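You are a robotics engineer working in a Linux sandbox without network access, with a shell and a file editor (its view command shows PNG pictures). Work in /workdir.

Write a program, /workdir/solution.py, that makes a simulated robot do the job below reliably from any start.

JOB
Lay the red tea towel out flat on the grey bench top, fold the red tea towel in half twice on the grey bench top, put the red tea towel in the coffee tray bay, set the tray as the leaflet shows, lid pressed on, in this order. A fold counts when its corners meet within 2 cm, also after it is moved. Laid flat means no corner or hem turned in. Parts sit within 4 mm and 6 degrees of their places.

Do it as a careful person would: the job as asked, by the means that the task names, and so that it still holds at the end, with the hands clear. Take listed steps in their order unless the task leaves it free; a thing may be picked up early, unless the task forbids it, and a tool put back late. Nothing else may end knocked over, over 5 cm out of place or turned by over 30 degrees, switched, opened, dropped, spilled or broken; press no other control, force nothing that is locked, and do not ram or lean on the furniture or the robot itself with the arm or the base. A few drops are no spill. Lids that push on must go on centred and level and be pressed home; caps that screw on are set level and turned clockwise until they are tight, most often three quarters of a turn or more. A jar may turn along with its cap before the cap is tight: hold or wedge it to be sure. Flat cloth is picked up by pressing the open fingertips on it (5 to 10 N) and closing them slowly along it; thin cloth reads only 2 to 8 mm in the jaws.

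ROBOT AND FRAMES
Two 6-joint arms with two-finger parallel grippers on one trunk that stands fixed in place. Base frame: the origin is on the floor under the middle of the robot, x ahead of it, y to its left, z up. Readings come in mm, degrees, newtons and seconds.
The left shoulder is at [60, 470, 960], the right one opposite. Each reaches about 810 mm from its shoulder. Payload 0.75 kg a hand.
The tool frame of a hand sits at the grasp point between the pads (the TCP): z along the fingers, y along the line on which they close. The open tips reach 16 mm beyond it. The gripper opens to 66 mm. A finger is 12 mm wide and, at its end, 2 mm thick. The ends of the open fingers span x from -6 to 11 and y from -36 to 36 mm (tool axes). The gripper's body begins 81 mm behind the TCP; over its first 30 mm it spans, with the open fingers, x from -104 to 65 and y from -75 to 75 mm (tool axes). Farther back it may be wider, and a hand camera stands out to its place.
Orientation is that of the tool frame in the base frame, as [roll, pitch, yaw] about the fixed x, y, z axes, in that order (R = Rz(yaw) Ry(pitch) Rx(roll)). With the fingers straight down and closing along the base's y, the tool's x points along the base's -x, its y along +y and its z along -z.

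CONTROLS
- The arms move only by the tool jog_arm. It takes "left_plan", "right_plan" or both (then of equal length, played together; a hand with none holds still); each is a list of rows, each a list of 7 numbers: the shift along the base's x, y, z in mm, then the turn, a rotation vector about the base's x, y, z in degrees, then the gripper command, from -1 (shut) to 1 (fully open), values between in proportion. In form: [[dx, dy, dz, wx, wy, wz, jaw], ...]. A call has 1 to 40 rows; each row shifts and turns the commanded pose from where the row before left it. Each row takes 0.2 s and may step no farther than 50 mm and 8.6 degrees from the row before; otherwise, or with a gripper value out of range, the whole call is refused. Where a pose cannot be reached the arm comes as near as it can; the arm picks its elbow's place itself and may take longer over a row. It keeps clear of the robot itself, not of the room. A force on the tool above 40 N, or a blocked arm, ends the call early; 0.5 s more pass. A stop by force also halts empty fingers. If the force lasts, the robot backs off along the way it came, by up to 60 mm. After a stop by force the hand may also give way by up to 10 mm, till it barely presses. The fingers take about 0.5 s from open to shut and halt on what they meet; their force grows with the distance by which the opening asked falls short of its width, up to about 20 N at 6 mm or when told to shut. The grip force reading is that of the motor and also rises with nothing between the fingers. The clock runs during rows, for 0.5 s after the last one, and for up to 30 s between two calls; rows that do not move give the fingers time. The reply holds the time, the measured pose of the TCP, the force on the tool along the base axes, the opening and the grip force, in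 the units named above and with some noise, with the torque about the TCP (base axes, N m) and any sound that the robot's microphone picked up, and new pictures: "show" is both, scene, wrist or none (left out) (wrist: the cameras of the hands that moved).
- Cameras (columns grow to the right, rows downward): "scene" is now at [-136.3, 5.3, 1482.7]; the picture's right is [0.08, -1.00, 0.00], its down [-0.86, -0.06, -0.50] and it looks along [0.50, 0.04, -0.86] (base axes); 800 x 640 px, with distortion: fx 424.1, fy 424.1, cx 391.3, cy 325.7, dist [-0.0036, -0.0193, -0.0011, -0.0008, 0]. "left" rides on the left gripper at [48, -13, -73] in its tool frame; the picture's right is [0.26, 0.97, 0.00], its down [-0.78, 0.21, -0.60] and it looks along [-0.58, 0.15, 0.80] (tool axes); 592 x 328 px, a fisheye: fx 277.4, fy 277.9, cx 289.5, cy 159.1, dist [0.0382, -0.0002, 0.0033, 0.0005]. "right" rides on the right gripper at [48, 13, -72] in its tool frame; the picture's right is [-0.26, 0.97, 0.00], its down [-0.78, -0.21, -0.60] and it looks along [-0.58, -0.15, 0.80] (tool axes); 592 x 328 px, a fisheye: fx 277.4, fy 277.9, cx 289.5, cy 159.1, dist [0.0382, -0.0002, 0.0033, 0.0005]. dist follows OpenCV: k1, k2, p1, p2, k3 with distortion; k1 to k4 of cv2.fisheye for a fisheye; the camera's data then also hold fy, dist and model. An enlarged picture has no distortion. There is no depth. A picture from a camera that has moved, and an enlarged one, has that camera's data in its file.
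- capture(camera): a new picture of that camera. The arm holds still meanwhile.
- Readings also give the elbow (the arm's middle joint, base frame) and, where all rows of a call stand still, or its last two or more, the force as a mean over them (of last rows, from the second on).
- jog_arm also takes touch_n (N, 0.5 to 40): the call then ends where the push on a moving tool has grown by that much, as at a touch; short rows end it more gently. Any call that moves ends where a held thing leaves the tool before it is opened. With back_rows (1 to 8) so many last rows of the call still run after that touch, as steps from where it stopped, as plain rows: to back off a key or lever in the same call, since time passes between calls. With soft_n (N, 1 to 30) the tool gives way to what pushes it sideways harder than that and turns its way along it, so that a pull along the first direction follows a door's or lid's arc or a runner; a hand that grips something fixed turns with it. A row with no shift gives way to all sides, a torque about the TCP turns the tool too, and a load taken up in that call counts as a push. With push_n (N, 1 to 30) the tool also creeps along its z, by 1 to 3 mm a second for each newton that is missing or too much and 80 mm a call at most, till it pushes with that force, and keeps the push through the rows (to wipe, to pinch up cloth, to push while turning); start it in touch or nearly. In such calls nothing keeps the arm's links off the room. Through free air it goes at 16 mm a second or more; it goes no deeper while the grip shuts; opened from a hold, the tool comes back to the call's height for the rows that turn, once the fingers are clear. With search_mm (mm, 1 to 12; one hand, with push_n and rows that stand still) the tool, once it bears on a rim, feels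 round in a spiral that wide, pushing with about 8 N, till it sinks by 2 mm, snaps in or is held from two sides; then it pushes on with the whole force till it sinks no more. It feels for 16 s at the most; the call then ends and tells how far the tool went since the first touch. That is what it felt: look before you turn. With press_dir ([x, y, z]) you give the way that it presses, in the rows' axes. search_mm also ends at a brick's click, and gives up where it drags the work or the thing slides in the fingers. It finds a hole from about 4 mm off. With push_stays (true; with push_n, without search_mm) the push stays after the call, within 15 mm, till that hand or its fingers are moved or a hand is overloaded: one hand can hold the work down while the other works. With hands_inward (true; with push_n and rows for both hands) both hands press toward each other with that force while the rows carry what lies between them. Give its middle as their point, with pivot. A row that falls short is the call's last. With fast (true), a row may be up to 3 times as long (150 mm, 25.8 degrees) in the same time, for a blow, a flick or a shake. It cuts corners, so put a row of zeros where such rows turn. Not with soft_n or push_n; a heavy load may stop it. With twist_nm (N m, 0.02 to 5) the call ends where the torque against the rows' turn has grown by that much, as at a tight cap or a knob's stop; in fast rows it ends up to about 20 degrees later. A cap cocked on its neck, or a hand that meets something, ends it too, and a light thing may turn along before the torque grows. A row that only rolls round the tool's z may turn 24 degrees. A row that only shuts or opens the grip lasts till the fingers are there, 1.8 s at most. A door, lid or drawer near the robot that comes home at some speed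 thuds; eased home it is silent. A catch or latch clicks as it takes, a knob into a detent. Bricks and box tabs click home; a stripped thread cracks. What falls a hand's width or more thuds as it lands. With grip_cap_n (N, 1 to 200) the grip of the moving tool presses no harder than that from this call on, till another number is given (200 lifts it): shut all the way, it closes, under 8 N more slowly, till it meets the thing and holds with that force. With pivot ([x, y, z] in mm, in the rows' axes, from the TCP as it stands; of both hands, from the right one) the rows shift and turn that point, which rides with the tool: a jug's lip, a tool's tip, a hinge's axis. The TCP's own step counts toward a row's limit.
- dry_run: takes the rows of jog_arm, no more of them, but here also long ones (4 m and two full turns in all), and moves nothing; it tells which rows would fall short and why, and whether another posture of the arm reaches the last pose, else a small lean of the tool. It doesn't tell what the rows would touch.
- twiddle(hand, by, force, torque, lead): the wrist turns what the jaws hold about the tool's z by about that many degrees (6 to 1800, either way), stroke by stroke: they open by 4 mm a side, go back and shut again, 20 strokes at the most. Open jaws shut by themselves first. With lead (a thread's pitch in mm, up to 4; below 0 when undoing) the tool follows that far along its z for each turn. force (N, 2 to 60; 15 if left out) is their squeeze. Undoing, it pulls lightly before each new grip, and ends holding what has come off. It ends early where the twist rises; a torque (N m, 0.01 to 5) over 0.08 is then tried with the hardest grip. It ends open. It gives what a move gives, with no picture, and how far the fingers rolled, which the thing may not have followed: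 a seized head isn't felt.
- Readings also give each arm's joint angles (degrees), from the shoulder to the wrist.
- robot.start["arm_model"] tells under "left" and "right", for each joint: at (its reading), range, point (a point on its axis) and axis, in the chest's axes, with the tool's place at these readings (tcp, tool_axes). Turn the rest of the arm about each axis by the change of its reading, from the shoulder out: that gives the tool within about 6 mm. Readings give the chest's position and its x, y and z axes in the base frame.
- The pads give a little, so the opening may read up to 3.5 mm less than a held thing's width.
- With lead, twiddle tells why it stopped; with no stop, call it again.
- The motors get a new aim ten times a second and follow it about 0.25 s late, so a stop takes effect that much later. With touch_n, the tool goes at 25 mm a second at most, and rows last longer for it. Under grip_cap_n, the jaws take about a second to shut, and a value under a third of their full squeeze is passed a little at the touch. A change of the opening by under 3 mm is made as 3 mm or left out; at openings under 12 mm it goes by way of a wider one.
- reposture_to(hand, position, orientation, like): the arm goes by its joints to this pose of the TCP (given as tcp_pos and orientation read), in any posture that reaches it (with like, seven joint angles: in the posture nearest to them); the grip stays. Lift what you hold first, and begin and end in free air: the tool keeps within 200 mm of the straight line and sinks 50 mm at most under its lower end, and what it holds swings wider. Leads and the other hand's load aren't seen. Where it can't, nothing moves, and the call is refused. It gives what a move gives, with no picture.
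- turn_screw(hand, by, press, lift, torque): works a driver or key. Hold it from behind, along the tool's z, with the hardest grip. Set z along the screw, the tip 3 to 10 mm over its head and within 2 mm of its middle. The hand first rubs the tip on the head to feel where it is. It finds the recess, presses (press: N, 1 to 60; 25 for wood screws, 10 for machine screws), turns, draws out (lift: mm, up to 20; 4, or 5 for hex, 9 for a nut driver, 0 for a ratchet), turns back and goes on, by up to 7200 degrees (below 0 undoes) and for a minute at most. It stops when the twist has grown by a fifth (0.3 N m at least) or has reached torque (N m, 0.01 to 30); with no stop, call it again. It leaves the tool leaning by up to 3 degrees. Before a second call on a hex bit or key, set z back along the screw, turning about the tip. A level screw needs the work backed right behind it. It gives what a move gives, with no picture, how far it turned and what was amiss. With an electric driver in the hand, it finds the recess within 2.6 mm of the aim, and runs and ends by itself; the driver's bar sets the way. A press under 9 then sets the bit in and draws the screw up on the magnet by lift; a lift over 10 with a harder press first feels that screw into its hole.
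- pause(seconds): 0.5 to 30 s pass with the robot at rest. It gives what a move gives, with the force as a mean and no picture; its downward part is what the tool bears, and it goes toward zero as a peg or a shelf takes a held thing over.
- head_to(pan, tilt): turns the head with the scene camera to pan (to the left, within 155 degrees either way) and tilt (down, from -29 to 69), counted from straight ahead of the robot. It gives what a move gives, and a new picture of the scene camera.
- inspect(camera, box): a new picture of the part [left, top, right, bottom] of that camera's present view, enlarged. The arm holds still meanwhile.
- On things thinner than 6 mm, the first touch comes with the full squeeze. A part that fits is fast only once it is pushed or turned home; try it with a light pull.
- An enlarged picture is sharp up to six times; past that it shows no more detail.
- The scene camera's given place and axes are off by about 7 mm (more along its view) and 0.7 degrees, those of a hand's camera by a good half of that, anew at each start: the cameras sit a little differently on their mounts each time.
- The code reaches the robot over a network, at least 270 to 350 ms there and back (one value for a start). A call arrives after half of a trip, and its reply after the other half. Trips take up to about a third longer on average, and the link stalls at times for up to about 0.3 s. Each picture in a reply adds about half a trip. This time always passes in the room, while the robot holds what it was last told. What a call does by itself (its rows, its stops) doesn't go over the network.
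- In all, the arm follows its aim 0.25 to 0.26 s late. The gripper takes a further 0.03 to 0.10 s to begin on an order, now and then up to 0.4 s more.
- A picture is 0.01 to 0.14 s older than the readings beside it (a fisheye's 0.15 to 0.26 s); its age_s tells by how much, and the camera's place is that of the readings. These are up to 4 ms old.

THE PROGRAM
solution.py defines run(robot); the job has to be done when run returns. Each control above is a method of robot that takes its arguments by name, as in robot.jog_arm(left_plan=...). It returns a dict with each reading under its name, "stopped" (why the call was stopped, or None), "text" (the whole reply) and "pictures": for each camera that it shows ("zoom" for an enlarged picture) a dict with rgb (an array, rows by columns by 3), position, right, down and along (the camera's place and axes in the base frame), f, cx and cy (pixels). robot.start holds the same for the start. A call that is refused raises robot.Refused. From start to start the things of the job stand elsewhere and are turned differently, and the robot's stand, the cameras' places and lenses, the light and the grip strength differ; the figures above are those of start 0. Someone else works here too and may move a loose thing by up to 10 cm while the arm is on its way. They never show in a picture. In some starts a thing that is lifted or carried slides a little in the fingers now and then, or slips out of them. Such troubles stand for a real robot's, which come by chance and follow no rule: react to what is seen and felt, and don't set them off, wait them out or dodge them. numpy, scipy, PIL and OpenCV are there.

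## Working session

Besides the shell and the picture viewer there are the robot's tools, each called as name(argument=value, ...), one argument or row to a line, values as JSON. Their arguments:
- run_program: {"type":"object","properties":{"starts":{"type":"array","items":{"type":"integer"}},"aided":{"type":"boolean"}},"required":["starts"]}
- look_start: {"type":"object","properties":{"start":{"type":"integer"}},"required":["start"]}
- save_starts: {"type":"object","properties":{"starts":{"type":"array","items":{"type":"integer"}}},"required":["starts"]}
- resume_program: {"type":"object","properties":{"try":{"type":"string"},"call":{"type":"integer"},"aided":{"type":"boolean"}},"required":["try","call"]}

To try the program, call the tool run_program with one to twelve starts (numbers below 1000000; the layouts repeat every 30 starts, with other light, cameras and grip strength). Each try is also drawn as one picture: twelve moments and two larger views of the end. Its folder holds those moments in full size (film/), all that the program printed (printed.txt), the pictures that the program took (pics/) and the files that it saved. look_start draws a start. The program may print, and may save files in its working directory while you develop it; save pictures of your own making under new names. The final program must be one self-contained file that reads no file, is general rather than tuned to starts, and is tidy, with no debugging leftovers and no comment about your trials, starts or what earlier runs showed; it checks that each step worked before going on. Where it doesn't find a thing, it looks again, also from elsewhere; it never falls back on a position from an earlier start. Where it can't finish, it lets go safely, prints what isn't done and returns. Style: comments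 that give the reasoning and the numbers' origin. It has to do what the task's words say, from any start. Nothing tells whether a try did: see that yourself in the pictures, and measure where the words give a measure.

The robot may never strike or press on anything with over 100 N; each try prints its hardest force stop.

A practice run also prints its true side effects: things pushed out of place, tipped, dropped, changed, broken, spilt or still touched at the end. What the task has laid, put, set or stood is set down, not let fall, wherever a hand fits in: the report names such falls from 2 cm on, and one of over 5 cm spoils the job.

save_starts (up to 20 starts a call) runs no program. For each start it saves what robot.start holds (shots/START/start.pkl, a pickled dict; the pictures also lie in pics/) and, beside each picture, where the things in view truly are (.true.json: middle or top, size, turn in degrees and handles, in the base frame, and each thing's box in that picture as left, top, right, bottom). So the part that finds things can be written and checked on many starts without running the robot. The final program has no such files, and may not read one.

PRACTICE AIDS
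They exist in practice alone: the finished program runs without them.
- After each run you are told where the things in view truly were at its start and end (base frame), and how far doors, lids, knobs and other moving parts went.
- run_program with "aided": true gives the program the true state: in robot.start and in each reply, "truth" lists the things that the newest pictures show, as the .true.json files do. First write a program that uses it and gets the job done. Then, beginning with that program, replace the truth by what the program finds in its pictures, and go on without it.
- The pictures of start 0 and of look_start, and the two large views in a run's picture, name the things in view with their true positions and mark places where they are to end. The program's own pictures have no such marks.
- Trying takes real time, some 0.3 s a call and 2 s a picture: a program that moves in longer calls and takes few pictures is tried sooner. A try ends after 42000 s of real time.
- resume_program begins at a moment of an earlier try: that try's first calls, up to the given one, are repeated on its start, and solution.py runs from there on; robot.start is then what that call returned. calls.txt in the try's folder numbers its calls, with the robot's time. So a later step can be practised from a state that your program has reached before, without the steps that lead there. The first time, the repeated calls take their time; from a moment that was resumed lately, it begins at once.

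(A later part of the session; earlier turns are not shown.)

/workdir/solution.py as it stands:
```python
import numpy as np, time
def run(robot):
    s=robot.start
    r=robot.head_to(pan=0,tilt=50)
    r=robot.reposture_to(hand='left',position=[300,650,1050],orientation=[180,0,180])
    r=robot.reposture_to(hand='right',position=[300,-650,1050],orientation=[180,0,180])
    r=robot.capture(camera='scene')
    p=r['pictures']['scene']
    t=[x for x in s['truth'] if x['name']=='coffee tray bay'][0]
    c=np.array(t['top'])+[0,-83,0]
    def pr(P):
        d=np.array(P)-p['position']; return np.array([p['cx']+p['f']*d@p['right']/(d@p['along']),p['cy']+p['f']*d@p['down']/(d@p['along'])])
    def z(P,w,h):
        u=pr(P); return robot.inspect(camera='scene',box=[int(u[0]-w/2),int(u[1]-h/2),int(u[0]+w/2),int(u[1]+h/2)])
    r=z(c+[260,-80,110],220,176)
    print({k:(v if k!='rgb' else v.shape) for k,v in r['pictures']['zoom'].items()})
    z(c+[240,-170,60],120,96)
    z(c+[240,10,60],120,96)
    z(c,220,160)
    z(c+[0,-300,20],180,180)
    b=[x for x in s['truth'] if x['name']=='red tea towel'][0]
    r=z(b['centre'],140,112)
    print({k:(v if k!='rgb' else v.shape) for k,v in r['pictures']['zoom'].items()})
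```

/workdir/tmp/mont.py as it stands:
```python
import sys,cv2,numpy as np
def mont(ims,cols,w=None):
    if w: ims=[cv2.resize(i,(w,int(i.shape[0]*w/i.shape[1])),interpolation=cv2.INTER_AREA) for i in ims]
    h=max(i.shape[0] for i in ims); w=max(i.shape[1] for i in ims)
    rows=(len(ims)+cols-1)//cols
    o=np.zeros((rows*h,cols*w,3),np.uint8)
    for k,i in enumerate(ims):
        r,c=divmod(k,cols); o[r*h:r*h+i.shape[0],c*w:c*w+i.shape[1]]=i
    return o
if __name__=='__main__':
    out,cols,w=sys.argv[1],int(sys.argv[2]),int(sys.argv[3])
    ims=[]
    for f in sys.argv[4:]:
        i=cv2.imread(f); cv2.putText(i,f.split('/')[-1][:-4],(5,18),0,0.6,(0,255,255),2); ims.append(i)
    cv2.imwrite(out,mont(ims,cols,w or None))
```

View /workdir/tmp/m.png

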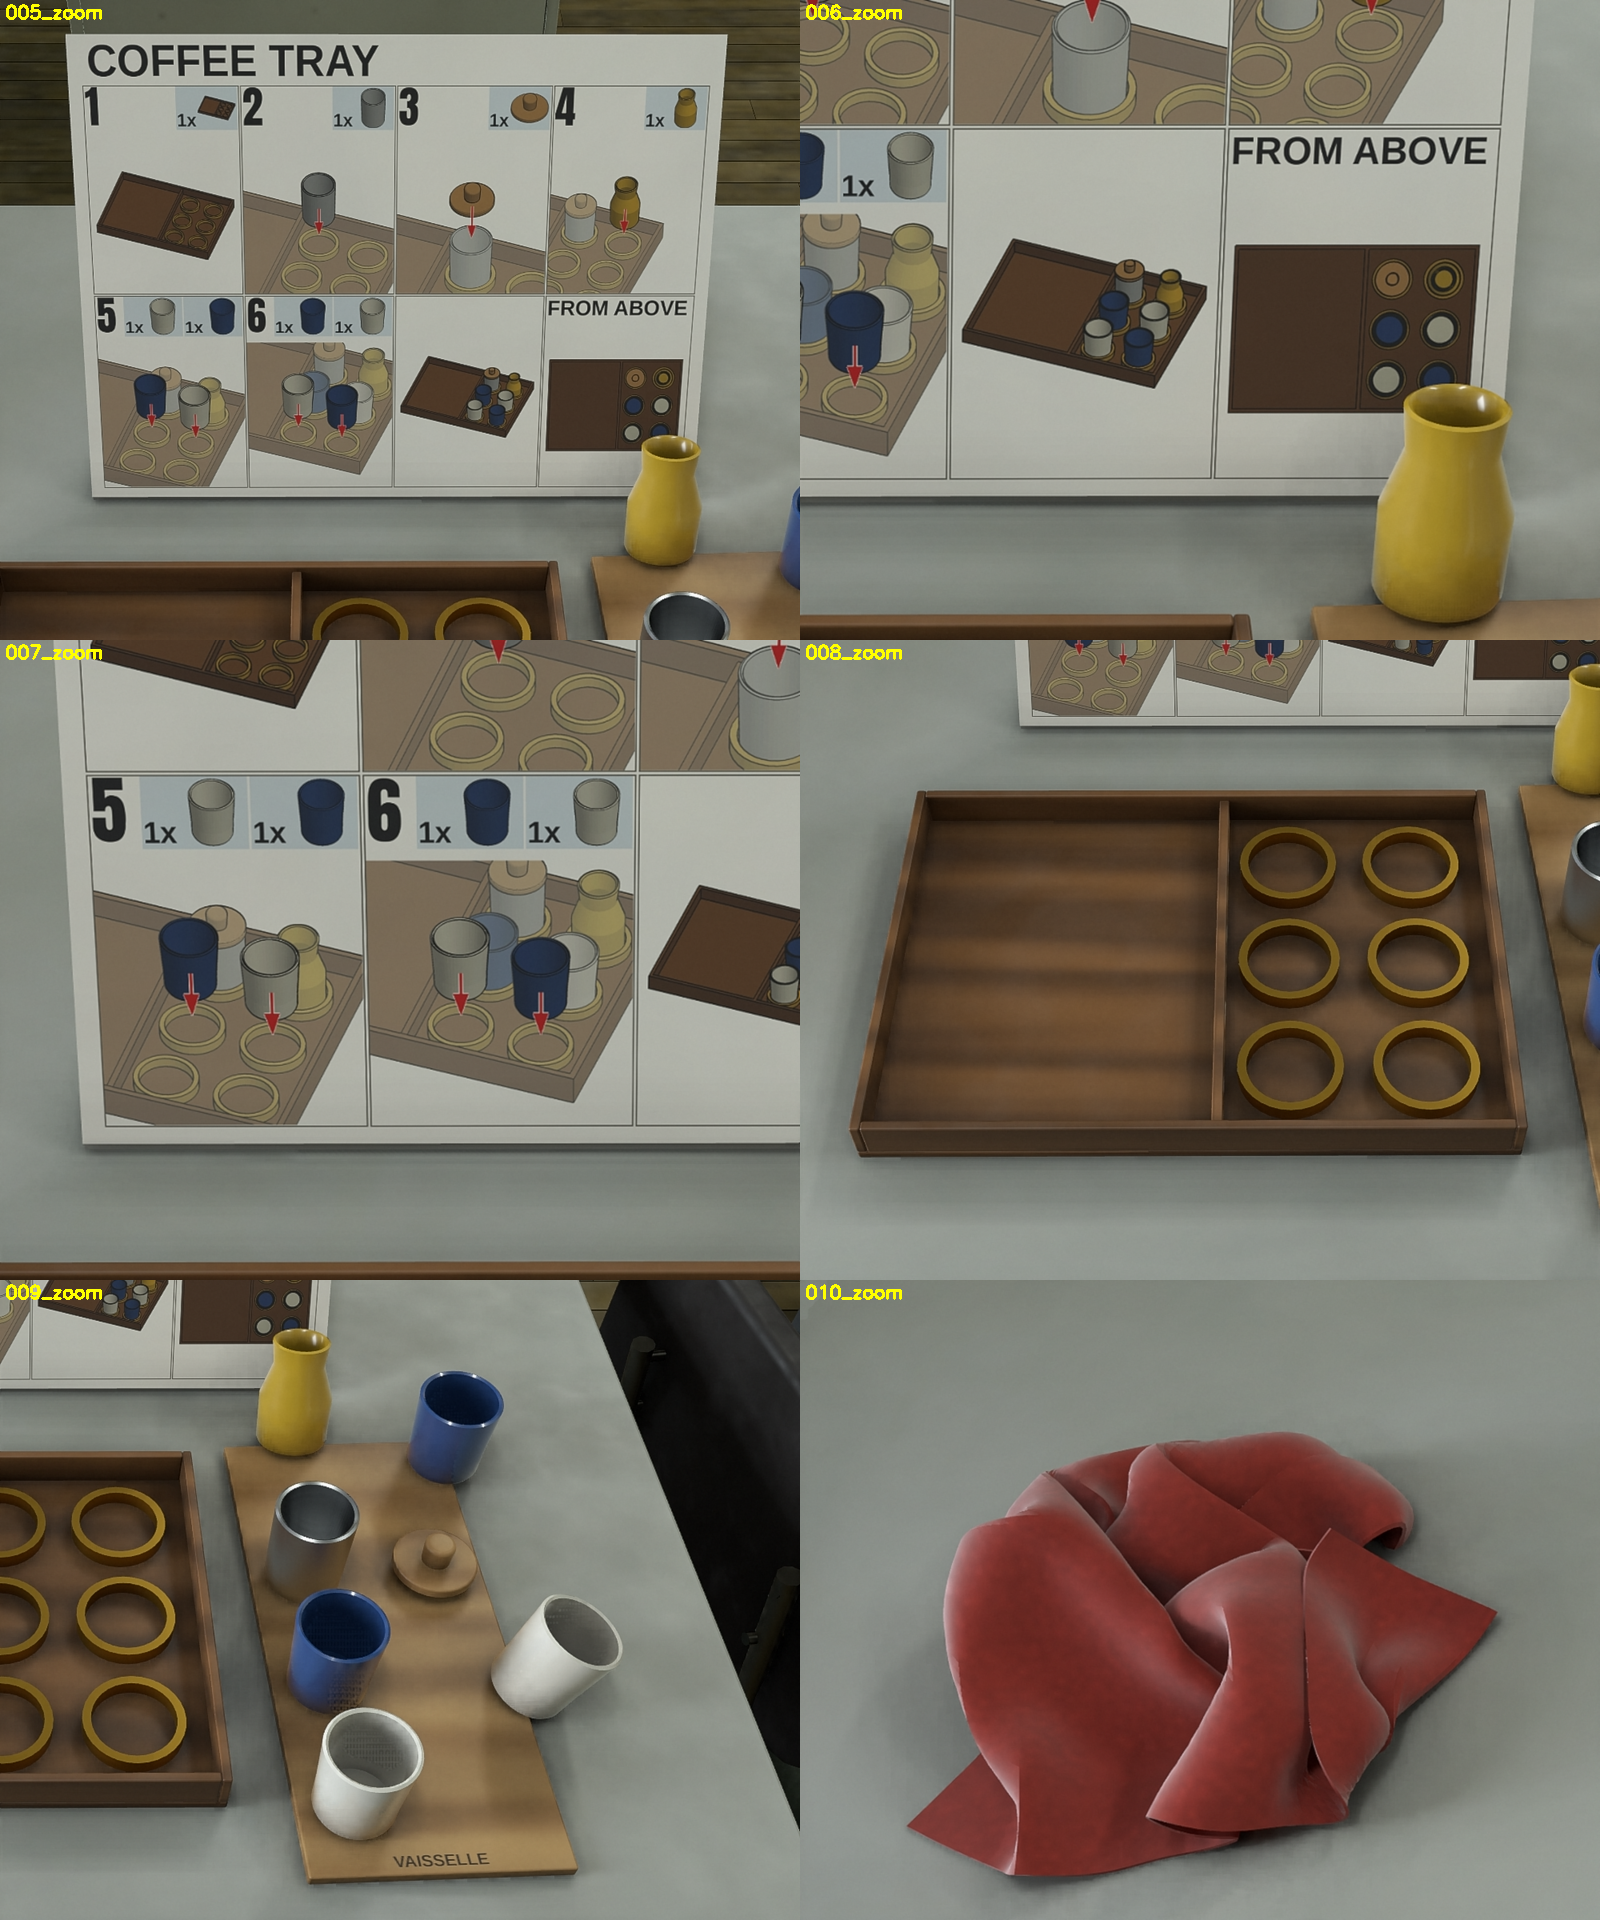

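View /workdir/tmp/m1.png

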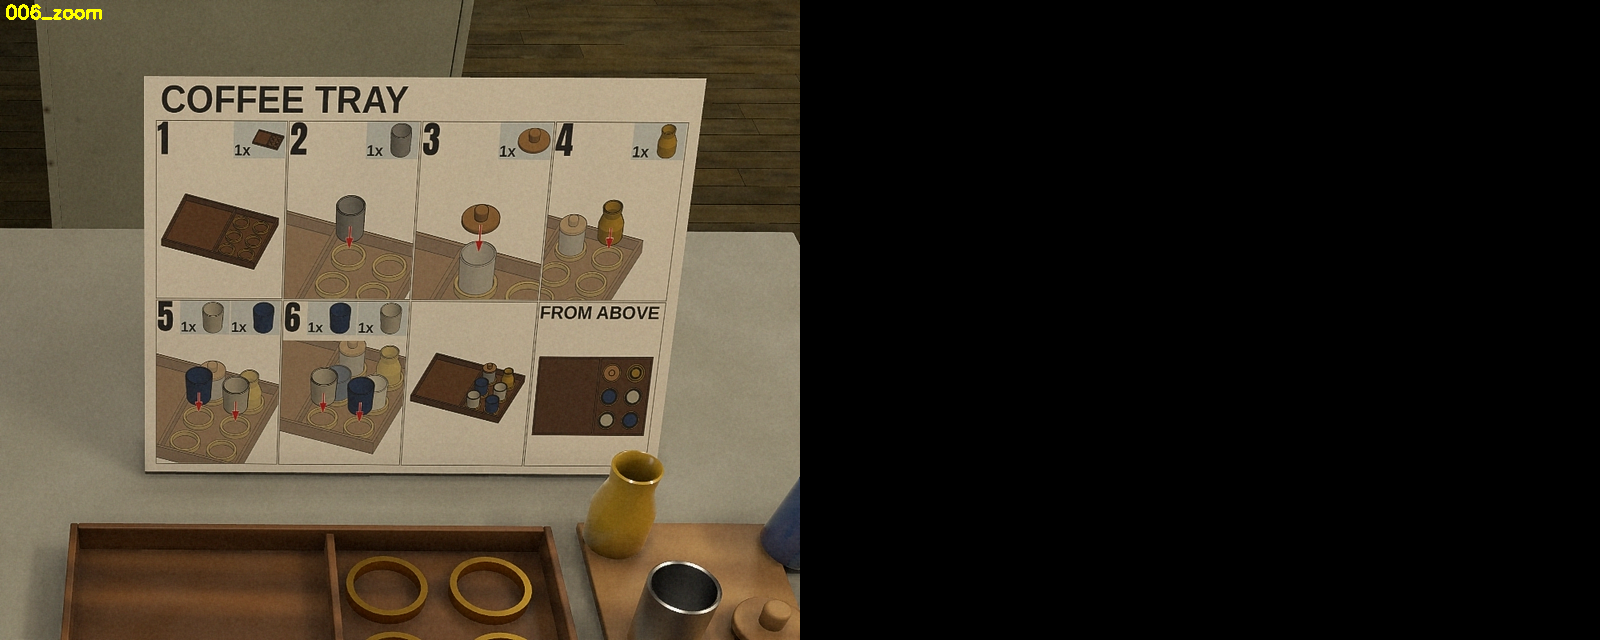

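```bash
cd /workdir && which gcc g++ cc clang; python3 --version; mkdir -p dev && cat > dev/lib0.py <<'E'
import numpy as np, time, pickle, cv2
from scipy.spatial.transform import Rotation as Rot
np.set_printoptions(precision=1,suppress=True,linewidth=150)
def unit(v):
    v=np.asarray(v,float); return v/np.linalg.norm(v)
def rpy(o): return Rot.from_euler('xyz',o,degrees=True).as_matrix()
def frame(z,x):
    z=unit(z); x=np.asarray(x,float); x=unit(x-z*(x@z)); return np.column_stack([x,np.cross(z,x),z])
def down(deg,lean=0):
    "camera side (tool x) points at heading deg; lean>0: the fingers point away from the camera side"
    a=np.radians(deg); x=np.array([np.cos(a),np.sin(a),0]); l=np.radians(lean)
    return frame(np.array([0,0,-np.cos(l)])-x*np.sin(l),x)
def proj(p,P):
    d=np.asarray(P,float)-p['position']; return np.stack([p['cx']+p['f']*(d@p['right'])/(d@p['along']),p['cy']+p['f']*(d@p['down'])/(d@p['along'])],-1)
class B:
    def __init__(s,robot):
        s.r=robot; s.last=robot.start; s.jaw={'left':1,'right':1}; s.scene=robot.start['pictures'].get('scene'); s.log=[]
        s.cmd={h:s.pose(h) for h in s.jaw}
    def pose(s,h): return np.array(s.last[h+'_tcp_pos']),rpy(s.last[h+'_orientation'])
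    def call(s,name,**k):
        r=getattr(s.r,name)(**k); s.last=r
        if 'scene' in r.get('pictures',{}): s.scene=r['pictures']['scene']
        s.log.append((name,k,{a:b for a,b in r.items() if a!='pictures'}))
        if r['stopped']: print('   STOP',r['stopped'])
        return r
    def rows(s,h,p,R=None,jaw=None,step=40,turn=8,frm=None):
        p0,R0=frm or s.pose(h); R=R0 if R is None else R
        if jaw is not None: s.jaw[h]=jaw
        d=np.asarray(p,float)-p0; w=Rot.from_matrix(R@R0.T).as_rotvec(degrees=True)
        n=int(max(1,np.ceil(np.linalg.norm(d)/step),np.ceil(np.linalg.norm(w)/turn)))
        return [[*map(float,d/n),*map(float,w/n),s.jaw[h]]]*n
    def jog(s,h,rows,**k):
        for i in range(0,len(rows),40):
            r=s.call('jog_arm',**{h+'_plan':rows[i:i+40]},**k)
            if r['stopped']: break
        return r
    def go(s,h,p,R=None,jaw=None,step=40,**k): return s.jog(h,s.rows(h,p,R,jaw,step),**k)
    def grip(s,h,jaw,n=1,**k):
        s.jaw[h]=jaw; return s.jog(h,[[0,0,0,0,0,0,jaw]]*n,**k)
    def st(s,h,tag=''):
        r=s.last; print(tag,r['clock'],'p',r[h+'_tcp_pos'],'o',r[h+'_orientation'],'F',r[h+'_ft_force'],'w',r[h+'_gripper_width'],r[h+'_grasp_force'])
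    def zoom(s,P,w,h=None):
        h=h or w*0.8; u=proj(s.scene,P)
        u=[np.clip(u[0],w/2,800-w/2),np.clip(u[1],h/2,640-h/2)]
        return s.call('inspect',camera='scene',box=[int(u[0]-w/2),int(u[1]-h/2),int(u[0]+w/2),int(u[1]+h/2)])['pictures']['zoom']
    def towel(s):
        t=[x for x in s.last.get('truth',[]) if x['name']=='red tea towel']
        return t[0] if t else None
    def pt(s,tag=''):
        t=s.towel(); print(tag,'towel',t and (t['centre'],t['own_corners'],t['top_z'],t['lies_open'],{k:v for k,v in t.items() if k not in('name','centre','corners','own_corners','top_z','lies_open','box')}))
E
cat > dev/e.py <<'E'
def run(robot):
    b=B(robot); h='left'
    b.call('head_to',pan=30,tilt=50)
    b.call('reposture_to',hand='right',position=[300,-650,1050],orientation=[180,0,180])
    b.go(h,[400,300,900],down(180)); b.st(h,'a')
    for i in range(3):
        b.grip(h,1,2); b.st(h,'still')
    for i in range(3):
        b.jog(h,[[2,0,0,0,0,0,1]]); b.st(h,'+2x')
    for i in range(3):
        b.jog(h,[[0,2,0,0,0,0,1]]); b.st(h,'+2y')
    for i in range(3):
        b.jog(h,[[0,0,2,0,0,0,1]]); b.st(h,'+2z')
    b.go(h,[400,300,790],down(180)); b.st(h,'low')
    r=b.jog(h,[[0,0,-5,0,0,0,1]]*14,touch_n=5); b.st(h,'touch'); print(r['text'][-300:])
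    b.zoom([400,300,770],130)
    r=b.jog(h,[[0,0,0,0,0,0,1]]*3); b.st(h,'still')
    r=b.jog(h,[[0,0,0,0,0,0,1]]*5,push_n=7); b.st(h,'push'); print(r['text'][-300:])
    b.zoom([400,300,770],130)
    b.call('capture',camera='left')
    b.go(h,[400,300,850],down(180)); b.st(h,'up')
    b.pt()
    c=np.array(b.towel()['own_corners'][3]); m=np.array(b.towel()['centre']); d=unit((m-c)*[1,1,0])
    hd=np.degrees(np.arctan2(-d[1],-d[0])); print(hd)
    g=c+d*22
    b.go(h,[g[0],g[1],850],down(hd),jaw=0.3); b.st(h,'over')
    b.go(h,[g[0],g[1],780],down(hd),show='wrist'); b.st(h,'over')
    r=b.jog(h,[[0,0,-5,0,0,0,.3]]*10,touch_n=5,show='wrist'); b.st(h,'touch')
    b.zoom(g,130)
    r=b.jog(h,[[0,0,0,0,0,0,j] for j in np.linspace(.3,-1,10)]+[[0,0,0,0,0,0,-1]]*2,push_n=7,show='wrist'); b.jaw[h]=-1; b.st(h,'pinch')
    b.zoom(g,130)
    b.go(h,[g[0],g[1],900],step=25,show='wrist'); b.st(h,'lift'); b.pt()
    b.zoom([450,470,850],250)
    b.go(h,[450,450,1200],down(180,45),step=25); b.st(h,'lift'); b.pt()
    b.zoom([450,450,1000],400); b.pt()
E
cat > b.sh <<'E'
#!/bin/bash
cd /workdir; cat "$@" > solution.py && python3 -m py_compile solution.py && echo built
E
chmod +x b.sh; ./b.sh dev/lib0.py dev/e.py
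```

```text
Python 3.13.15
built
which: no gcc in (/usr/local/sbin:/usr/local/bin:/usr/sbin:/usr/bin:/sbin:/bin)
which: no g++ in (/usr/local/sbin:/usr/local/bin:/usr/sbin:/usr/bin:/sbin:/bin)
which: no cc in (/usr/local/sbin:/usr/local/bin:/usr/sbin:/usr/bin:/sbin:/bin)
which: no clang in (/usr/local/sbin:/usr/local/bin:/usr/sbin:/usr/bin:/sbin:/bin)
```

run_program(
  starts=[0],
  aided=true,
)

```text
start 0: the program crashed; ended at 28 s after 22 calls; force stops 0; side effects: none; picture: runs/006_start0/film.png
truly, at the start (base frame, mm): red tea towel middle [454.0, 464.0, 760.0], its own corners [[468.0, 531.0, 741.0], [540.0, 422.0, 748.0], [477.0, 410.0, 784.0], [369.0, 550.0, 741.0]], 27% lying open; grey bench top top [625.0, 160.0, 740.0], turned -90.0 degrees; coffee tray bay top [445.0, 133.0, 745.0], turned -90.0 degrees; espresso cup middle [314.0, -205.0, 777.0], turned -88.0 degrees; espresso cup middle [398.0, -202.0, 777.0], turned -88.0 degrees; espresso cup middle [584.0, -310.0, 777.0], turned 0.0 degrees; espresso cup middle [396.0, -332.0, 775.0], turned -52.0 degrees; sugar pot middle [482.0, -199.0, 779.0], turned -88.0 degrees; milk flask middle [617.0, -209.0, 782.0], turned -23.0 degrees; sugar pot lid middle [485.0, -283.0, 762.0], turned -88.0 degrees; coffee tray middle [445.0, 50.0, 755.0], turned -90.0 degrees
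truly, at the end (base frame, mm): red tea towel middle [454.0, 464.0, 760.0], its own corners [[468.0, 531.0, 741.0], [540.0, 422.0, 748.0], [477.0, 410.0, 784.0], [369.0, 550.0, 741.0]], 27% lying open; grey bench top top [625.0, 160.0, 740.0], turned -90.0 degrees; coffee tray bay top [445.0, 133.0, 745.0], turned -90.0 degrees; espresso cup middle [314.0, -205.0, 777.0], turned -88.0 degrees; espresso cup middle [398.0, -202.0, 777.0], turned -88.0 degrees; espresso cup middle [584.0, -310.0, 777.0], turned 0.0 degrees; espresso cup middle [396.0, -332.0, 775.0], turned -52.0 degrees; sugar pot middle [482.0, -199.0, 779.0], turned -88.0 degrees; milk flask middle [617.0, -209.0, 782.0], turned -23.0 degrees; sugar pot lid middle [485.0, -283.0, 762.0], turned -88.0 degrees; coffee tray middle [445.0, 50.0, 755.0], turned -90.0 degrees
.9, 1.1, -0.4] w 65.9 0.1
+2y 13.7 p [403.2, 303.3, 900.5] o [-179.9, 0.1, -180.0] F [-2.7, 0.7, 0.7] w 65.9 0.0
+2y 14.8 p [403.9, 304.6, 900.5] o [-179.8, 0.2, -180.0] F [0.4, -1.2, 0.7] w 65.9 0.0
+2z 15.9 p [403.9, 305.0, 900.7] o [-179.9, 0.1, -180.0] F [-0.5, -0.6, -0.4] w 65.9 0.0
+2z 16.9 p [403.1, 305.4, 900.6] o [180.0, -0.1, 180.0] F [-1.1, -0.3, -0.8] w 65.9 0.1
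+2z 18.0 p [402.2, 306.1, 900.8] o [179.8, -0.4, -180.0] F [-1.5, -0.5, -1.9] w 65.9 0.0
low 19.5 p [405.1, 301.6, 800.4] o [-179.5, 1.0, 180.0] F [1.7, -0.4, 1.5] w 65.9 0.1
   STOP stopped in row 10 (left hand): the force on the tool changed by as much as was asked; the commanded pose now lies on the row's line, as far along as the tool got
touch 22.4 p [405.1, 300.9, 758.7] o [-179.5, 0.9, 180.0] F [0.4, 0.5, 3.1] w 65.8 0.1
.0]
chest position: [-0.0, 0.0, 960.1]
chest axes: [[1.0, 0.0, 0.0001], [0.0, 1.0, 0.0], [-0.0001, 0.0, 1.0]]
head pan, tilt: [30.0, 49.9]
stopped in row 10 (left hand): the force on the tool changed by as much as was asked; the commanded pose now lies on the row's line, as far along as the tool got
still 24.4 p [405.1, 301.0, 758.7] o [-179.5, 0.9, 180.0] F [0.2, 0.0, 0.1] w 65.9 0.1
push 26.3 p [405.6, 300.4, 758.4] o [-179.3, 1.1, 179.8] F [-4.6, 3.0, 14.0] w 65.3 0.1
joint angles: [-36.7, -10.2, 0.0, 104.5, 0.0, 87.0, -36.6]
right_elbow: [64.9, -473.1, 1266.0]
left joints allow a turn about the tool's z of: [200.0, -150.0]
chest position: [-0.3, 0.0, 960.1]
chest axes: [[1.0, 0.0, 0.0003], [0.0, 1.0, 0.0001], [-0.0003, -0.0001, 1.0]]
head pan, tilt: [30.0, 49.9]
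Traceback (most recent call last):
  File "solution.py", line 71, in run
    b.go(h,[400,300,850],down(180)); b.st(h,'up')
    ~~~~^^^^^^^^^^^^^^^^^^^^^^^^^^^
  File "solution.py", line 37, in go
    def go(s,h,p,R=None,jaw=None,step=40,**k): return s.jog(h,s.rows(h,p,R,jaw,step),**k)
                                                              ~~~~~~^^^^^^^^^^^^^^^^
  File "solution.py", line 27, in rows
    p0,R0=frm or s.pose(h); R=R0 if R is None else R
                 ~~~~~~^^^
  File "solution.py", line 19, in pose
    def pose(s,h): return np.array(s.last[h+'_tcp_pos']),rpy(s.last[h+'_orientation'])
                                   ~~~~~~^^^^^^^^^^^^^^
KeyError: 'left_tcp_pos'
```

```bash
cd /workdir; d=$(ls -d runs/* | tail -1); cat $d/printed.txt; ls $d/pics/*.png
```

```text
a 4.5 p [399.1, 297.3, 906.2] o [-179.7, 0.5, 179.9] F [0.9, -0.3, 2.7] w 65.9 0.0
still 5.8 p [399.4, 297.6, 904.8] o [-179.6, 0.6, -180.0] F [0.7, -0.5, 2.1] w 65.9 0.0
still 7.0 p [399.3, 297.7, 904.6] o [-179.6, 0.5, -180.0] F [0.3, -0.4, 1.2] w 65.9 0.1
still 8.4 p [399.1, 297.8, 904.0] o [-179.6, 0.6, -180.0] F [1.5, -1.8, 1.8] w 65.9 0.0
+2x 9.5 p [399.7, 299.2, 902.3] o [-179.7, 0.4, 180.0] F [-2.3, 0.3, 1.5] w 65.9 0.0
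+2x 10.5 p [399.5, 299.6, 901.0] o [-179.8, 0.2, -180.0] F [-3.7, 1.7, -0.7] w 65.9 0.1
+2x 11.6 p [401.2, 300.6, 900.6] o [-179.9, 0.0, -180.0] F [-5.7, 2.0, -0.3] w 65.9 0.1
+2y 12.7 p [402.2, 302.0, 900.5] o [-179.9, 0.0, -180.0] F [-1.9, 1.1, -0.4] w 65.9 0.1
+2y 13.7 p [403.2, 303.3, 900.5] o [-179.9, 0.1, -180.0] F [-2.7, 0.7, 0.7] w 65.9 0.0
+2y 14.8 p [403.9, 304.6, 900.5] o [-179.8, 0.2, -180.0] F [0.4, -1.2, 0.7] w 65.9 0.0
+2z 15.9 p [403.9, 305.0, 900.7] o [-179.9, 0.1, -180.0] F [-0.5, -0.6, -0.4] w 65.9 0.0
+2z 16.9 p [403.1, 305.4, 900.6] o [180.0, -0.1, 180.0] F [-1.1, -0.3, -0.8] w 65.9 0.1
+2z 18.0 p [402.2, 306.1, 900.8] o [179.8, -0.4, -180.0] F [-1.5, -0.5, -1.9] w 65.9 0.0
low 19.5 p [405.1, 301.6, 800.4] o [-179.5, 1.0, 180.0] F [1.7, -0.4, 1.5] w 65.9 0.1
   STOP stopped in row 10 (left hand): the force on the tool changed by as much as was asked; the commanded pose now lies on the row's line, as far along as the tool got
touch 22.4 p [405.1, 300.9, 758.7] o [-179.5, 0.9, 180.0] F [0.4, 0.5, 3.1] w 65.8 0.1
.0]
chest position: [-0.0, 0.0, 960.1]
chest axes: [[1.0, 0.0, 0.0001], [0.0, 1.0, 0.0], [-0.0001, 0.0, 1.0]]
head pan, tilt: [30.0, 49.9]
stopped in row 10 (left hand): the force on the tool changed by as much as was asked; the commanded pose now lies on the row's line, as far along as the tool got
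still 24.4 p [405.1, 301.0, 758.7] o [-179.5, 0.9, 180.0] F [0.2, 0.0, 0.1] w 65.9 0.1
push 26.3 p [405.6, 300.4, 758.4] o [-179.3, 1.1, 179.8] F [-4.6, 3.0, 14.0] w 65.3 0.1
joint angles: [-36.7, -10.2, 0.0, 104.5, 0.0, 87.0, -36.6]
right_elbow: [64.9, -473.1, 1266.0]
left joints allow a turn about the tool's z of: [200.0, -150.0]
chest position: [-0.3, 0.0, 960.1]
chest axes: [[1.0, 0.0, 0.0003], [0.0, 1.0, 0.0001], [-0.0003, -0.0001, 1.0]]
head pan, tilt: [30.0, 49.9]
Traceback (most recent call last):
  File "solution.py", line 71, in run
    b.go(h,[400,300,850],down(180)); b.st(h,'up')
    ~~~~^^^^^^^^^^^^^^^^^^^^^^^^^^^
  File "solution.py", line 37, in go
    def go(s,h,p,R=None,jaw=None,step=40,**k): return s.jog(h,s.rows(h,p,R,jaw,step),**k)
                                                              ~~~~~~^^^^^^^^^^^^^^^^
  File "solution.py", line 27, in rows
    p0,R0=frm or s.pose(h); R=R0 if R is None else R
                 ~~~~~~^^^
  File "solution.py", line 19, in pose
    def pose(s,h): return np.array(s.last[h+'_tcp_pos']),rpy(s.last[h+'_orientation'])
                                   ~~~~~~^^^^^^^^^^^^^^
KeyError: 'left_tcp_pos'
runs/006_start0/pics/000_left.png
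runs/006_start0/pics/000_right.png
runs/006_start0/pics/000_scene.png
runs/006_start0/pics/001_scene.png
runs/006_start0/pics/021_zoom.png
runs/006_start0/pics/025_zoom.png
runs/006_start0/pics/026_left.png
```

```bash
cd /workdir; ls . dev runs; cat runs/006_start0/calls.txt | tail -12; python3 tmp/mont.py tmp/m.png 3 600 runs/006_start0/pics/001_scene.png runs/006_start0/pics/025_zoom.png runs/006_start0/pics/026_left.png
```

```text
.:
__pycache__
b.sh
dev
pics
runs
shots
solution.py
start0
tmp

dev:
e.py
lib0.py

runs:
003_start0
003_start1
004_start0
005_start0
005_start1
006_start0
11 13.7 s jog_arm
12 14.8 s jog_arm
13 15.9 s jog_arm
14 16.9 s jog_arm
15 18.0 s jog_arm
16 19.5 s jog_arm
17 22.4 s jog_arm
18 22.8 s inspect
19 24.4 s jog_arm
20 26.3 s jog_arm
21 26.6 s inspect
22 27.2 s capture
```

View /workdir/tmp/m.png

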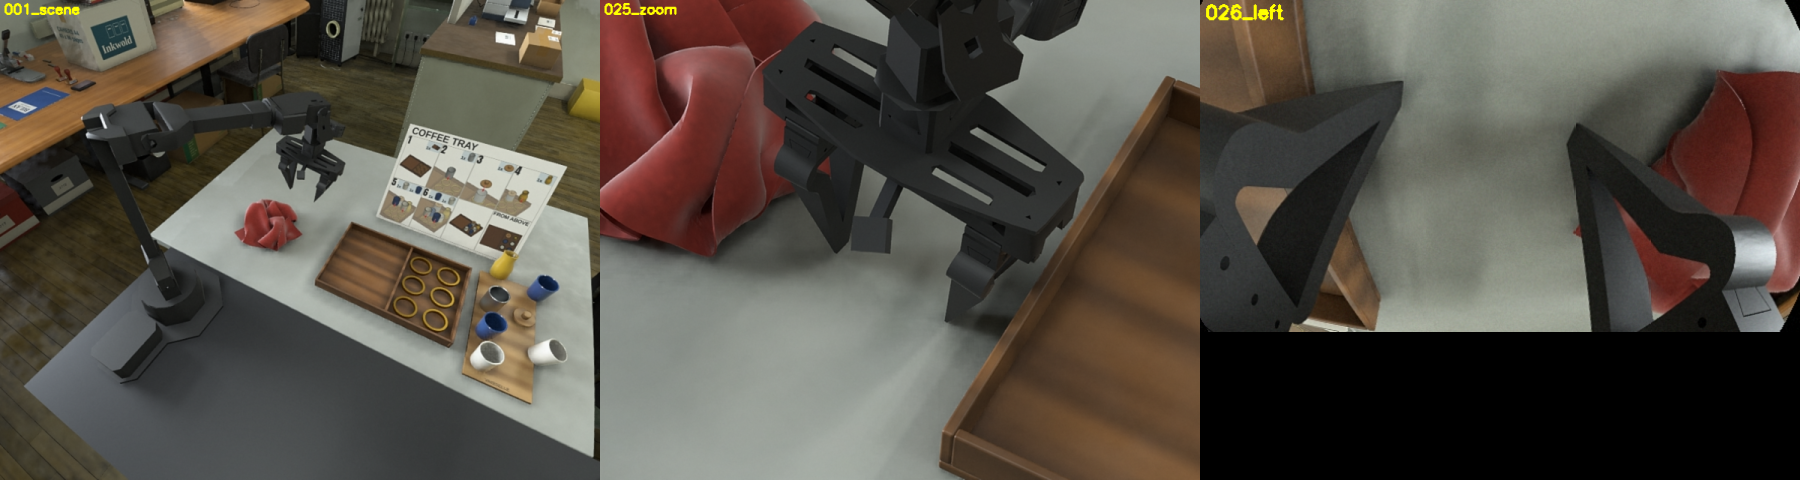

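```bash
cd /workdir && cat > dev/lib0.py <<'E'
import numpy as np, time, pickle, cv2, sys, atexit
from scipy.spatial.transform import Rotation as Rot
np.set_printoptions(precision=1,suppress=True,linewidth=150)
_f=open('log.txt','w')
def L(*a): print(*a,file=_f,flush=True)
def unit(v):
    v=np.asarray(v,float); return v/np.linalg.norm(v)
def rpy(o): return Rot.from_euler('xyz',o,degrees=True).as_matrix()
def frame(z,x):
    z=unit(z); x=np.asarray(x,float); x=unit(x-z*(x@z)); return np.column_stack([x,np.cross(z,x),z])
def down(deg,lean=0):
    "camera side (tool x) points at heading deg; lean>0: the fingers point away from the camera side"
    a=np.radians(deg); x=np.array([np.cos(a),np.sin(a),0]); l=np.radians(lean)
    return frame(np.array([0,0,-np.cos(l)])-x*np.sin(l),x)
def proj(p,P):
    d=np.asarray(P,float)-p['position']; return np.stack([p['cx']+p['f']*(d@p['right'])/(d@p['along']),p['cy']+p['f']*(d@p['down'])/(d@p['along'])],-1)
class B:
    def __init__(s,robot):
        s.r=robot; s.last=dict(robot.start); s.scene=robot.start.get('pictures',{}).get('scene'); s.log=[]; s.n=0
        s.jaw={h:(1 if s.last.get(h+'_gripper_width',66)>30 else -1) for h in ('left','right')}
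        s.cmd={h:s.pose(h) for h in s.jaw} if 'left_tcp_pos' in s.last else {}
    def pose(s,h): return np.array(s.last[h+'_tcp_pos']),rpy(s.last[h+'_orientation'])
    def call(s,name,**k):
        r=getattr(s.r,name)(**k); s.last.update(r); s.n+=1
        if 'scene' in r.get('pictures',{}): s.scene=r['pictures']['scene']
        if r.get('stopped'): L('   STOP',r['stopped'][:90])
        if 'sound' in r['text']: L('   ',[l for l in r['text'].split('\n') if 'sound' in l])
        return r
    def rep(s,h,p,R,**k):
        s.call('reposture_to',hand=h,position=list(map(float,p)),orientation=Rot.from_matrix(R).as_euler('xyz',degrees=True).tolist(),**k); s.cmd[h]=(np.array(p,float),R)
    def rows(s,h,p,R=None,jaw=None,step=40,turn=8,frm=None):
        p0,R0=frm or s.cmd[h]; R=R0 if R is None else R
        if jaw is not None: s.jaw[h]=jaw
        d=np.asarray(p,float)-p0; w=Rot.from_matrix(R@R0.T).as_rotvec(degrees=True)
        n=int(max(1,np.ceil(np.linalg.norm(d)/step),np.ceil(np.linalg.norm(w)/turn)))
        return [[*map(float,d/n),*map(float,w/n),s.jaw[h]]]*n
    def path(s,h,pts,step=40,turn=8):
        rows=[]; f=s.cmd[h]
        for p,R in pts:
            R=f[1] if R is None else R
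            rows+=s.rows(h,p,R,step=step,turn=turn,frm=f); f=(np.asarray(p,float),R)
        return rows
    def jog(s,h,rows,**k):
        for i in range(0,len(rows),40):
            part=[[float(v) for v in x] for x in rows[i:i+40]]
            r=s.call('jog_arm',**{h+'_plan':part},**k)
            p,R=s.cmd[h]
            for x in part: p=p+x[:3]; R=Rot.from_rotvec(x[3:6],degrees=True).as_matrix()@R
            if r['stopped'] or 'push_n' in k:
                d=p-s.cmd[h][0]
                d=unit(d) if np.linalg.norm(d)>1e-6 and 'push_n' not in k else R[:,2]
                p=p+d*((s.pose(h)[0]-p)@d)
            s.cmd[h]=(p,R); s.jaw[h]=part[-1][6]
            if r['stopped']: break
        return r
    def go(s,h,p,R=None,jaw=None,step=40,**k): return s.jog(h,s.rows(h,p,R,jaw,step),**k)
    def grip(s,h,jaw,n=1,**k):
        s.jaw[h]=jaw; return s.jog(h,[[0,0,0,0,0,0,jaw]]*n,**k)
    def st(s,h,tag=''):
        r=s.last; L(s.n,tag,r['clock'],'cmd',s.cmd[h][0],'p',r[h+'_tcp_pos'],'o',r[h+'_orientation'],'F',r[h+'_ft_force'],'w',r[h+'_gripper_width'],r[h+'_grasp_force'])
    def zoom(s,P,w,h=None):
        h=h or w*0.8; u=proj(s.scene,P)
        u=[np.clip(u[0],w/2,800-w/2),np.clip(u[1],h/2,640-h/2)]
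        return s.call('inspect',camera='scene',box=[int(u[0]-w/2),int(u[1]-h/2),int(u[0]+w/2),int(u[1]+h/2)])['pictures']['zoom']
    def towel(s):
        t=[x for x in s.last.get('truth',[]) if x['name']=='red tea towel']
        return t[0] if t else None
    def pt(s,tag=''):
        t=s.towel(); L(s.n,tag,'towel',t and (np.array(t['centre']).astype(int).tolist(),np.array(t['own_corners']).astype(int).tolist(),t['top_z'],t['lies_open'],{k:v for k,v in t.items() if k not in('name','centre','corners','own_corners','top_z','lies_open','box')}))
    def pinch(s,h,g,hd,jaw=0.3,show='none',lean=0,push=6):
        R=down(hd,lean); sh={} if show=='none' else {'show':show}
        s.go(h,[g[0],g[1],850],R,jaw=jaw)
        s.go(h,[g[0],g[1],780],R,step=25,**sh)
        s.jog(h,[[0,0,-5,0,0,0,jaw]]*10,touch_n=5); s.st(h,'touch')
        s.jog(h,[[0,0,0,0,0,0,j] for j in np.linspace(jaw,-1,10)]+[[0,0,0,0,0,0,-1]]*2,push_n=push,**sh); s.st(h,'pinch')
E
cat > dev/e.py <<'E'
def run(robot):
    b=B(robot); h='left'
    b.call('head_to',pan=30,tilt=50)
    L(b.call('dry_run',left_plan=[[0,0,10,0,0,0,1]])['text'])
    L(b.call('dry_run',left_plan=[[700,0,10,0,0,0,1]])['text'])
    b.pt()
    c=np.array(b.towel()['own_corners'][3]); m=np.array(b.towel()['centre']); d=unit((m-c)*[1,1,0])
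    hd=np.degrees(np.arctan2(-d[1],-d[0])); L(hd)
    g=c+d*22
    b.pinch(h,g,hd,show='wrist')
    b.zoom(g,130)
    b.go(h,[g[0],g[1],900],step=25,show='wrist'); b.st(h,'lift'); b.pt()
    b.go(h,[450,450,1180],down(180,60),step=25); b.st(h,'lift'); b.pt()
    b.zoom([450,450,1000],400); b.pt()
    b.go(h,[620,450,1150],down(180,40),step=25); b.st(h,'lift'); b.pt()
    b.go(h,[450,450,900],down(180,0),step=25); b.st(h,'lift'); b.pt()
    b.zoom([500,450,800],300); b.pt()
    b.go(h,[280,450,780],down(180,0),step=25); b.st(h,'lift'); b.pt()
    b.grip(h,0.3)
    b.go(h,[280,450,900]); b.go(h,[200,700,1000])
    b.zoom([450,450,740],240); b.pt()
E
./b.sh dev/lib0.py dev/e.py; cat > last.sh <<'E'
#!/bin/bash
ls -d /workdir/runs/* | sort | tail -1
E
chmod +x last.sh
```

```text
built
```

run_program(
  starts=[0],
  aided=true,
)

```text
start 0: the program ran to its end; ended at 34 s after 19 calls; force stops 0; side effects: none; picture: runs/007_start0/film.png
truly, at the start (base frame, mm): red tea towel middle [454.0, 464.0, 760.0], its own corners [[468.0, 531.0, 741.0], [540.0, 422.0, 748.0], [477.0, 410.0, 784.0], [369.0, 550.0, 741.0]], 27% lying open; grey bench top top [625.0, 160.0, 740.0], turned -90.0 degrees; coffee tray bay top [445.0, 133.0, 745.0], turned -90.0 degrees; espresso cup middle [314.0, -205.0, 777.0], turned -88.0 degrees; espresso cup middle [398.0, -202.0, 777.0], turned -88.0 degrees; espresso cup middle [584.0, -310.0, 777.0], turned 0.0 degrees; espresso cup middle [396.0, -332.0, 775.0], turned -52.0 degrees; sugar pot middle [482.0, -199.0, 779.0], turned -88.0 degrees; milk flask middle [617.0, -209.0, 782.0], turned -23.0 degrees; sugar pot lid middle [485.0, -283.0, 762.0], turned -88.0 degrees; coffee tray middle [445.0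, 50.0, 755.0], turned -90.0 degrees
truly, at the end (base frame, mm): red tea towel middle [454.0, 465.0, 759.0], its own corners [[468.0, 531.0, 741.0], [540.0, 422.0, 748.0], [477.0, 410.0, 784.0], [366.0, 539.0, 763.0]], 27% lying open; grey bench top top [625.0, 160.0, 740.0], turned -90.0 degrees; coffee tray bay top [445.0, 133.0, 745.0], turned -90.0 degrees; espresso cup middle [314.0, -205.0, 777.0], turned -88.0 degrees; espresso cup middle [398.0, -202.0, 777.0], turned -88.0 degrees; espresso cup middle [584.0, -310.0, 777.0], turned 0.0 degrees; espresso cup middle [396.0, -332.0, 775.0], turned -52.0 degrees; sugar pot middle [482.0, -199.0, 779.0], turned -88.0 degrees; milk flask middle [617.0, -209.0, 782.0], turned -23.0 degrees; sugar pot lid middle [485.0, -283.0, 762.0], turned -88.0 degrees
```

```bash
cd /workdir; d=$(./last.sh); ls $d; cat $d/log.txt $d/*/log.txt; python3 tmp/mont.py tmp/m.png 3 600 $(ls $d/pics/*.png | tail -n +5)
```

```text
calls.txt
film
film.png
log.txt
pics
printed.txt
solution.py
every row is in reach
left hand would fall short: row 1 (row 1: the arm is stretched; short by 492.0 mm and 0.0 degrees; no clear posture reaches the last pose from here)
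3  towel ([454, 464, 760], [[468, 531, 741], [540, 422, 748], [477, 410, 784], [369, 550, 741]], 806.0, 0.27, {})
134.66494078139087
   STOP stopped in row 8 (left hand): the force on the tool changed by as much as was asked; the c
6 touch 9.0 cmd [384.5 534.4 756.9] p [386.1, 533.6, 756.9] o [-179.7, 0.8, 134.7] F [0.8, 0.4, 3.6] w 42.6 0.1
7 pinch 12.9 cmd [384.5 534.4 757.2] p [387.6, 533.9, 757.2] o [180.0, 1.1, 134.5] F [-2.1, -0.2, 8.6] w 0.0 15.9
9 lift 15.7 cmd [384.5 534.4 900. ] p [382.9, 533.3, 888.2] o [-178.6, 0.1, 134.5] F [-0.5, -0.3, -2.8] w 0.0 15.7
9  towel ([454, 465, 759], [[468, 531, 741], [540, 422, 748], [477, 410, 784], [366, 539, 763]], 803.0, 0.27, {})
10 lift 19.1 cmd [ 450.  450. 1180.] p [457.9, 450.0, 1161.0] o [179.9, 58.8, -179.8] F [0.5, 0.7, -2.7] w 0.0 16.3
10  towel ([454, 465, 759], [[468, 531, 741], [540, 422, 748], [477, 410, 784], [366, 539, 763]], 803.0, 0.27, {})
11  towel ([454, 465, 759], [[468, 531, 741], [540, 422, 748], [477, 410, 784], [366, 539, 763]], 803.0, 0.27, {})
12 lift 21.9 cmd [ 620.  450. 1150.] p [624.4, 449.6, 1135.2] o [179.9, 39.9, 179.9] F [-7.1, -0.4, -5.0] w 0.0 15.9
12  towel ([454, 465, 759], [[468, 531, 741], [540, 422, 748], [477, 410, 784], [366, 539, 763]], 803.0, 0.27, {})
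13 lift 25.4 cmd [450. 450. 900.] p [453.5, 452.1, 899.2] o [179.7, 1.0, -179.9] F [0.6, -0.4, 2.6] w 0.0 15.9
13  towel ([454, 465, 759], [[468, 531, 741], [540, 422, 748], [477, 410, 784], [366, 539, 763]], 803.0, 0.27, {})
14  towel ([454, 465, 759], [[468, 531, 741], [540, 422, 748], [477, 410, 784], [366, 539, 763]], 803.0, 0.27, {})
15 lift 28.6 cmd [280. 450. 780.] p [287.8, 450.1, 778.8] o [179.8, 0.8, -179.8] F [1.9, 0.6, 0.1] w 0.0 15.7
15  towel ([454, 465, 759], [[468, 531, 741], [540, 422, 748], [477, 410, 784], [366, 539, 763]], 803.0, 0.27, {})
19  towel ([454, 465, 759], [[468, 531, 741], [540, 422, 748], [477, 410, 784], [366, 539, 763]], 803.0, 0.27, {})cat: '/workdir/runs/007_start0/*/log.txt': No such file or directory
```

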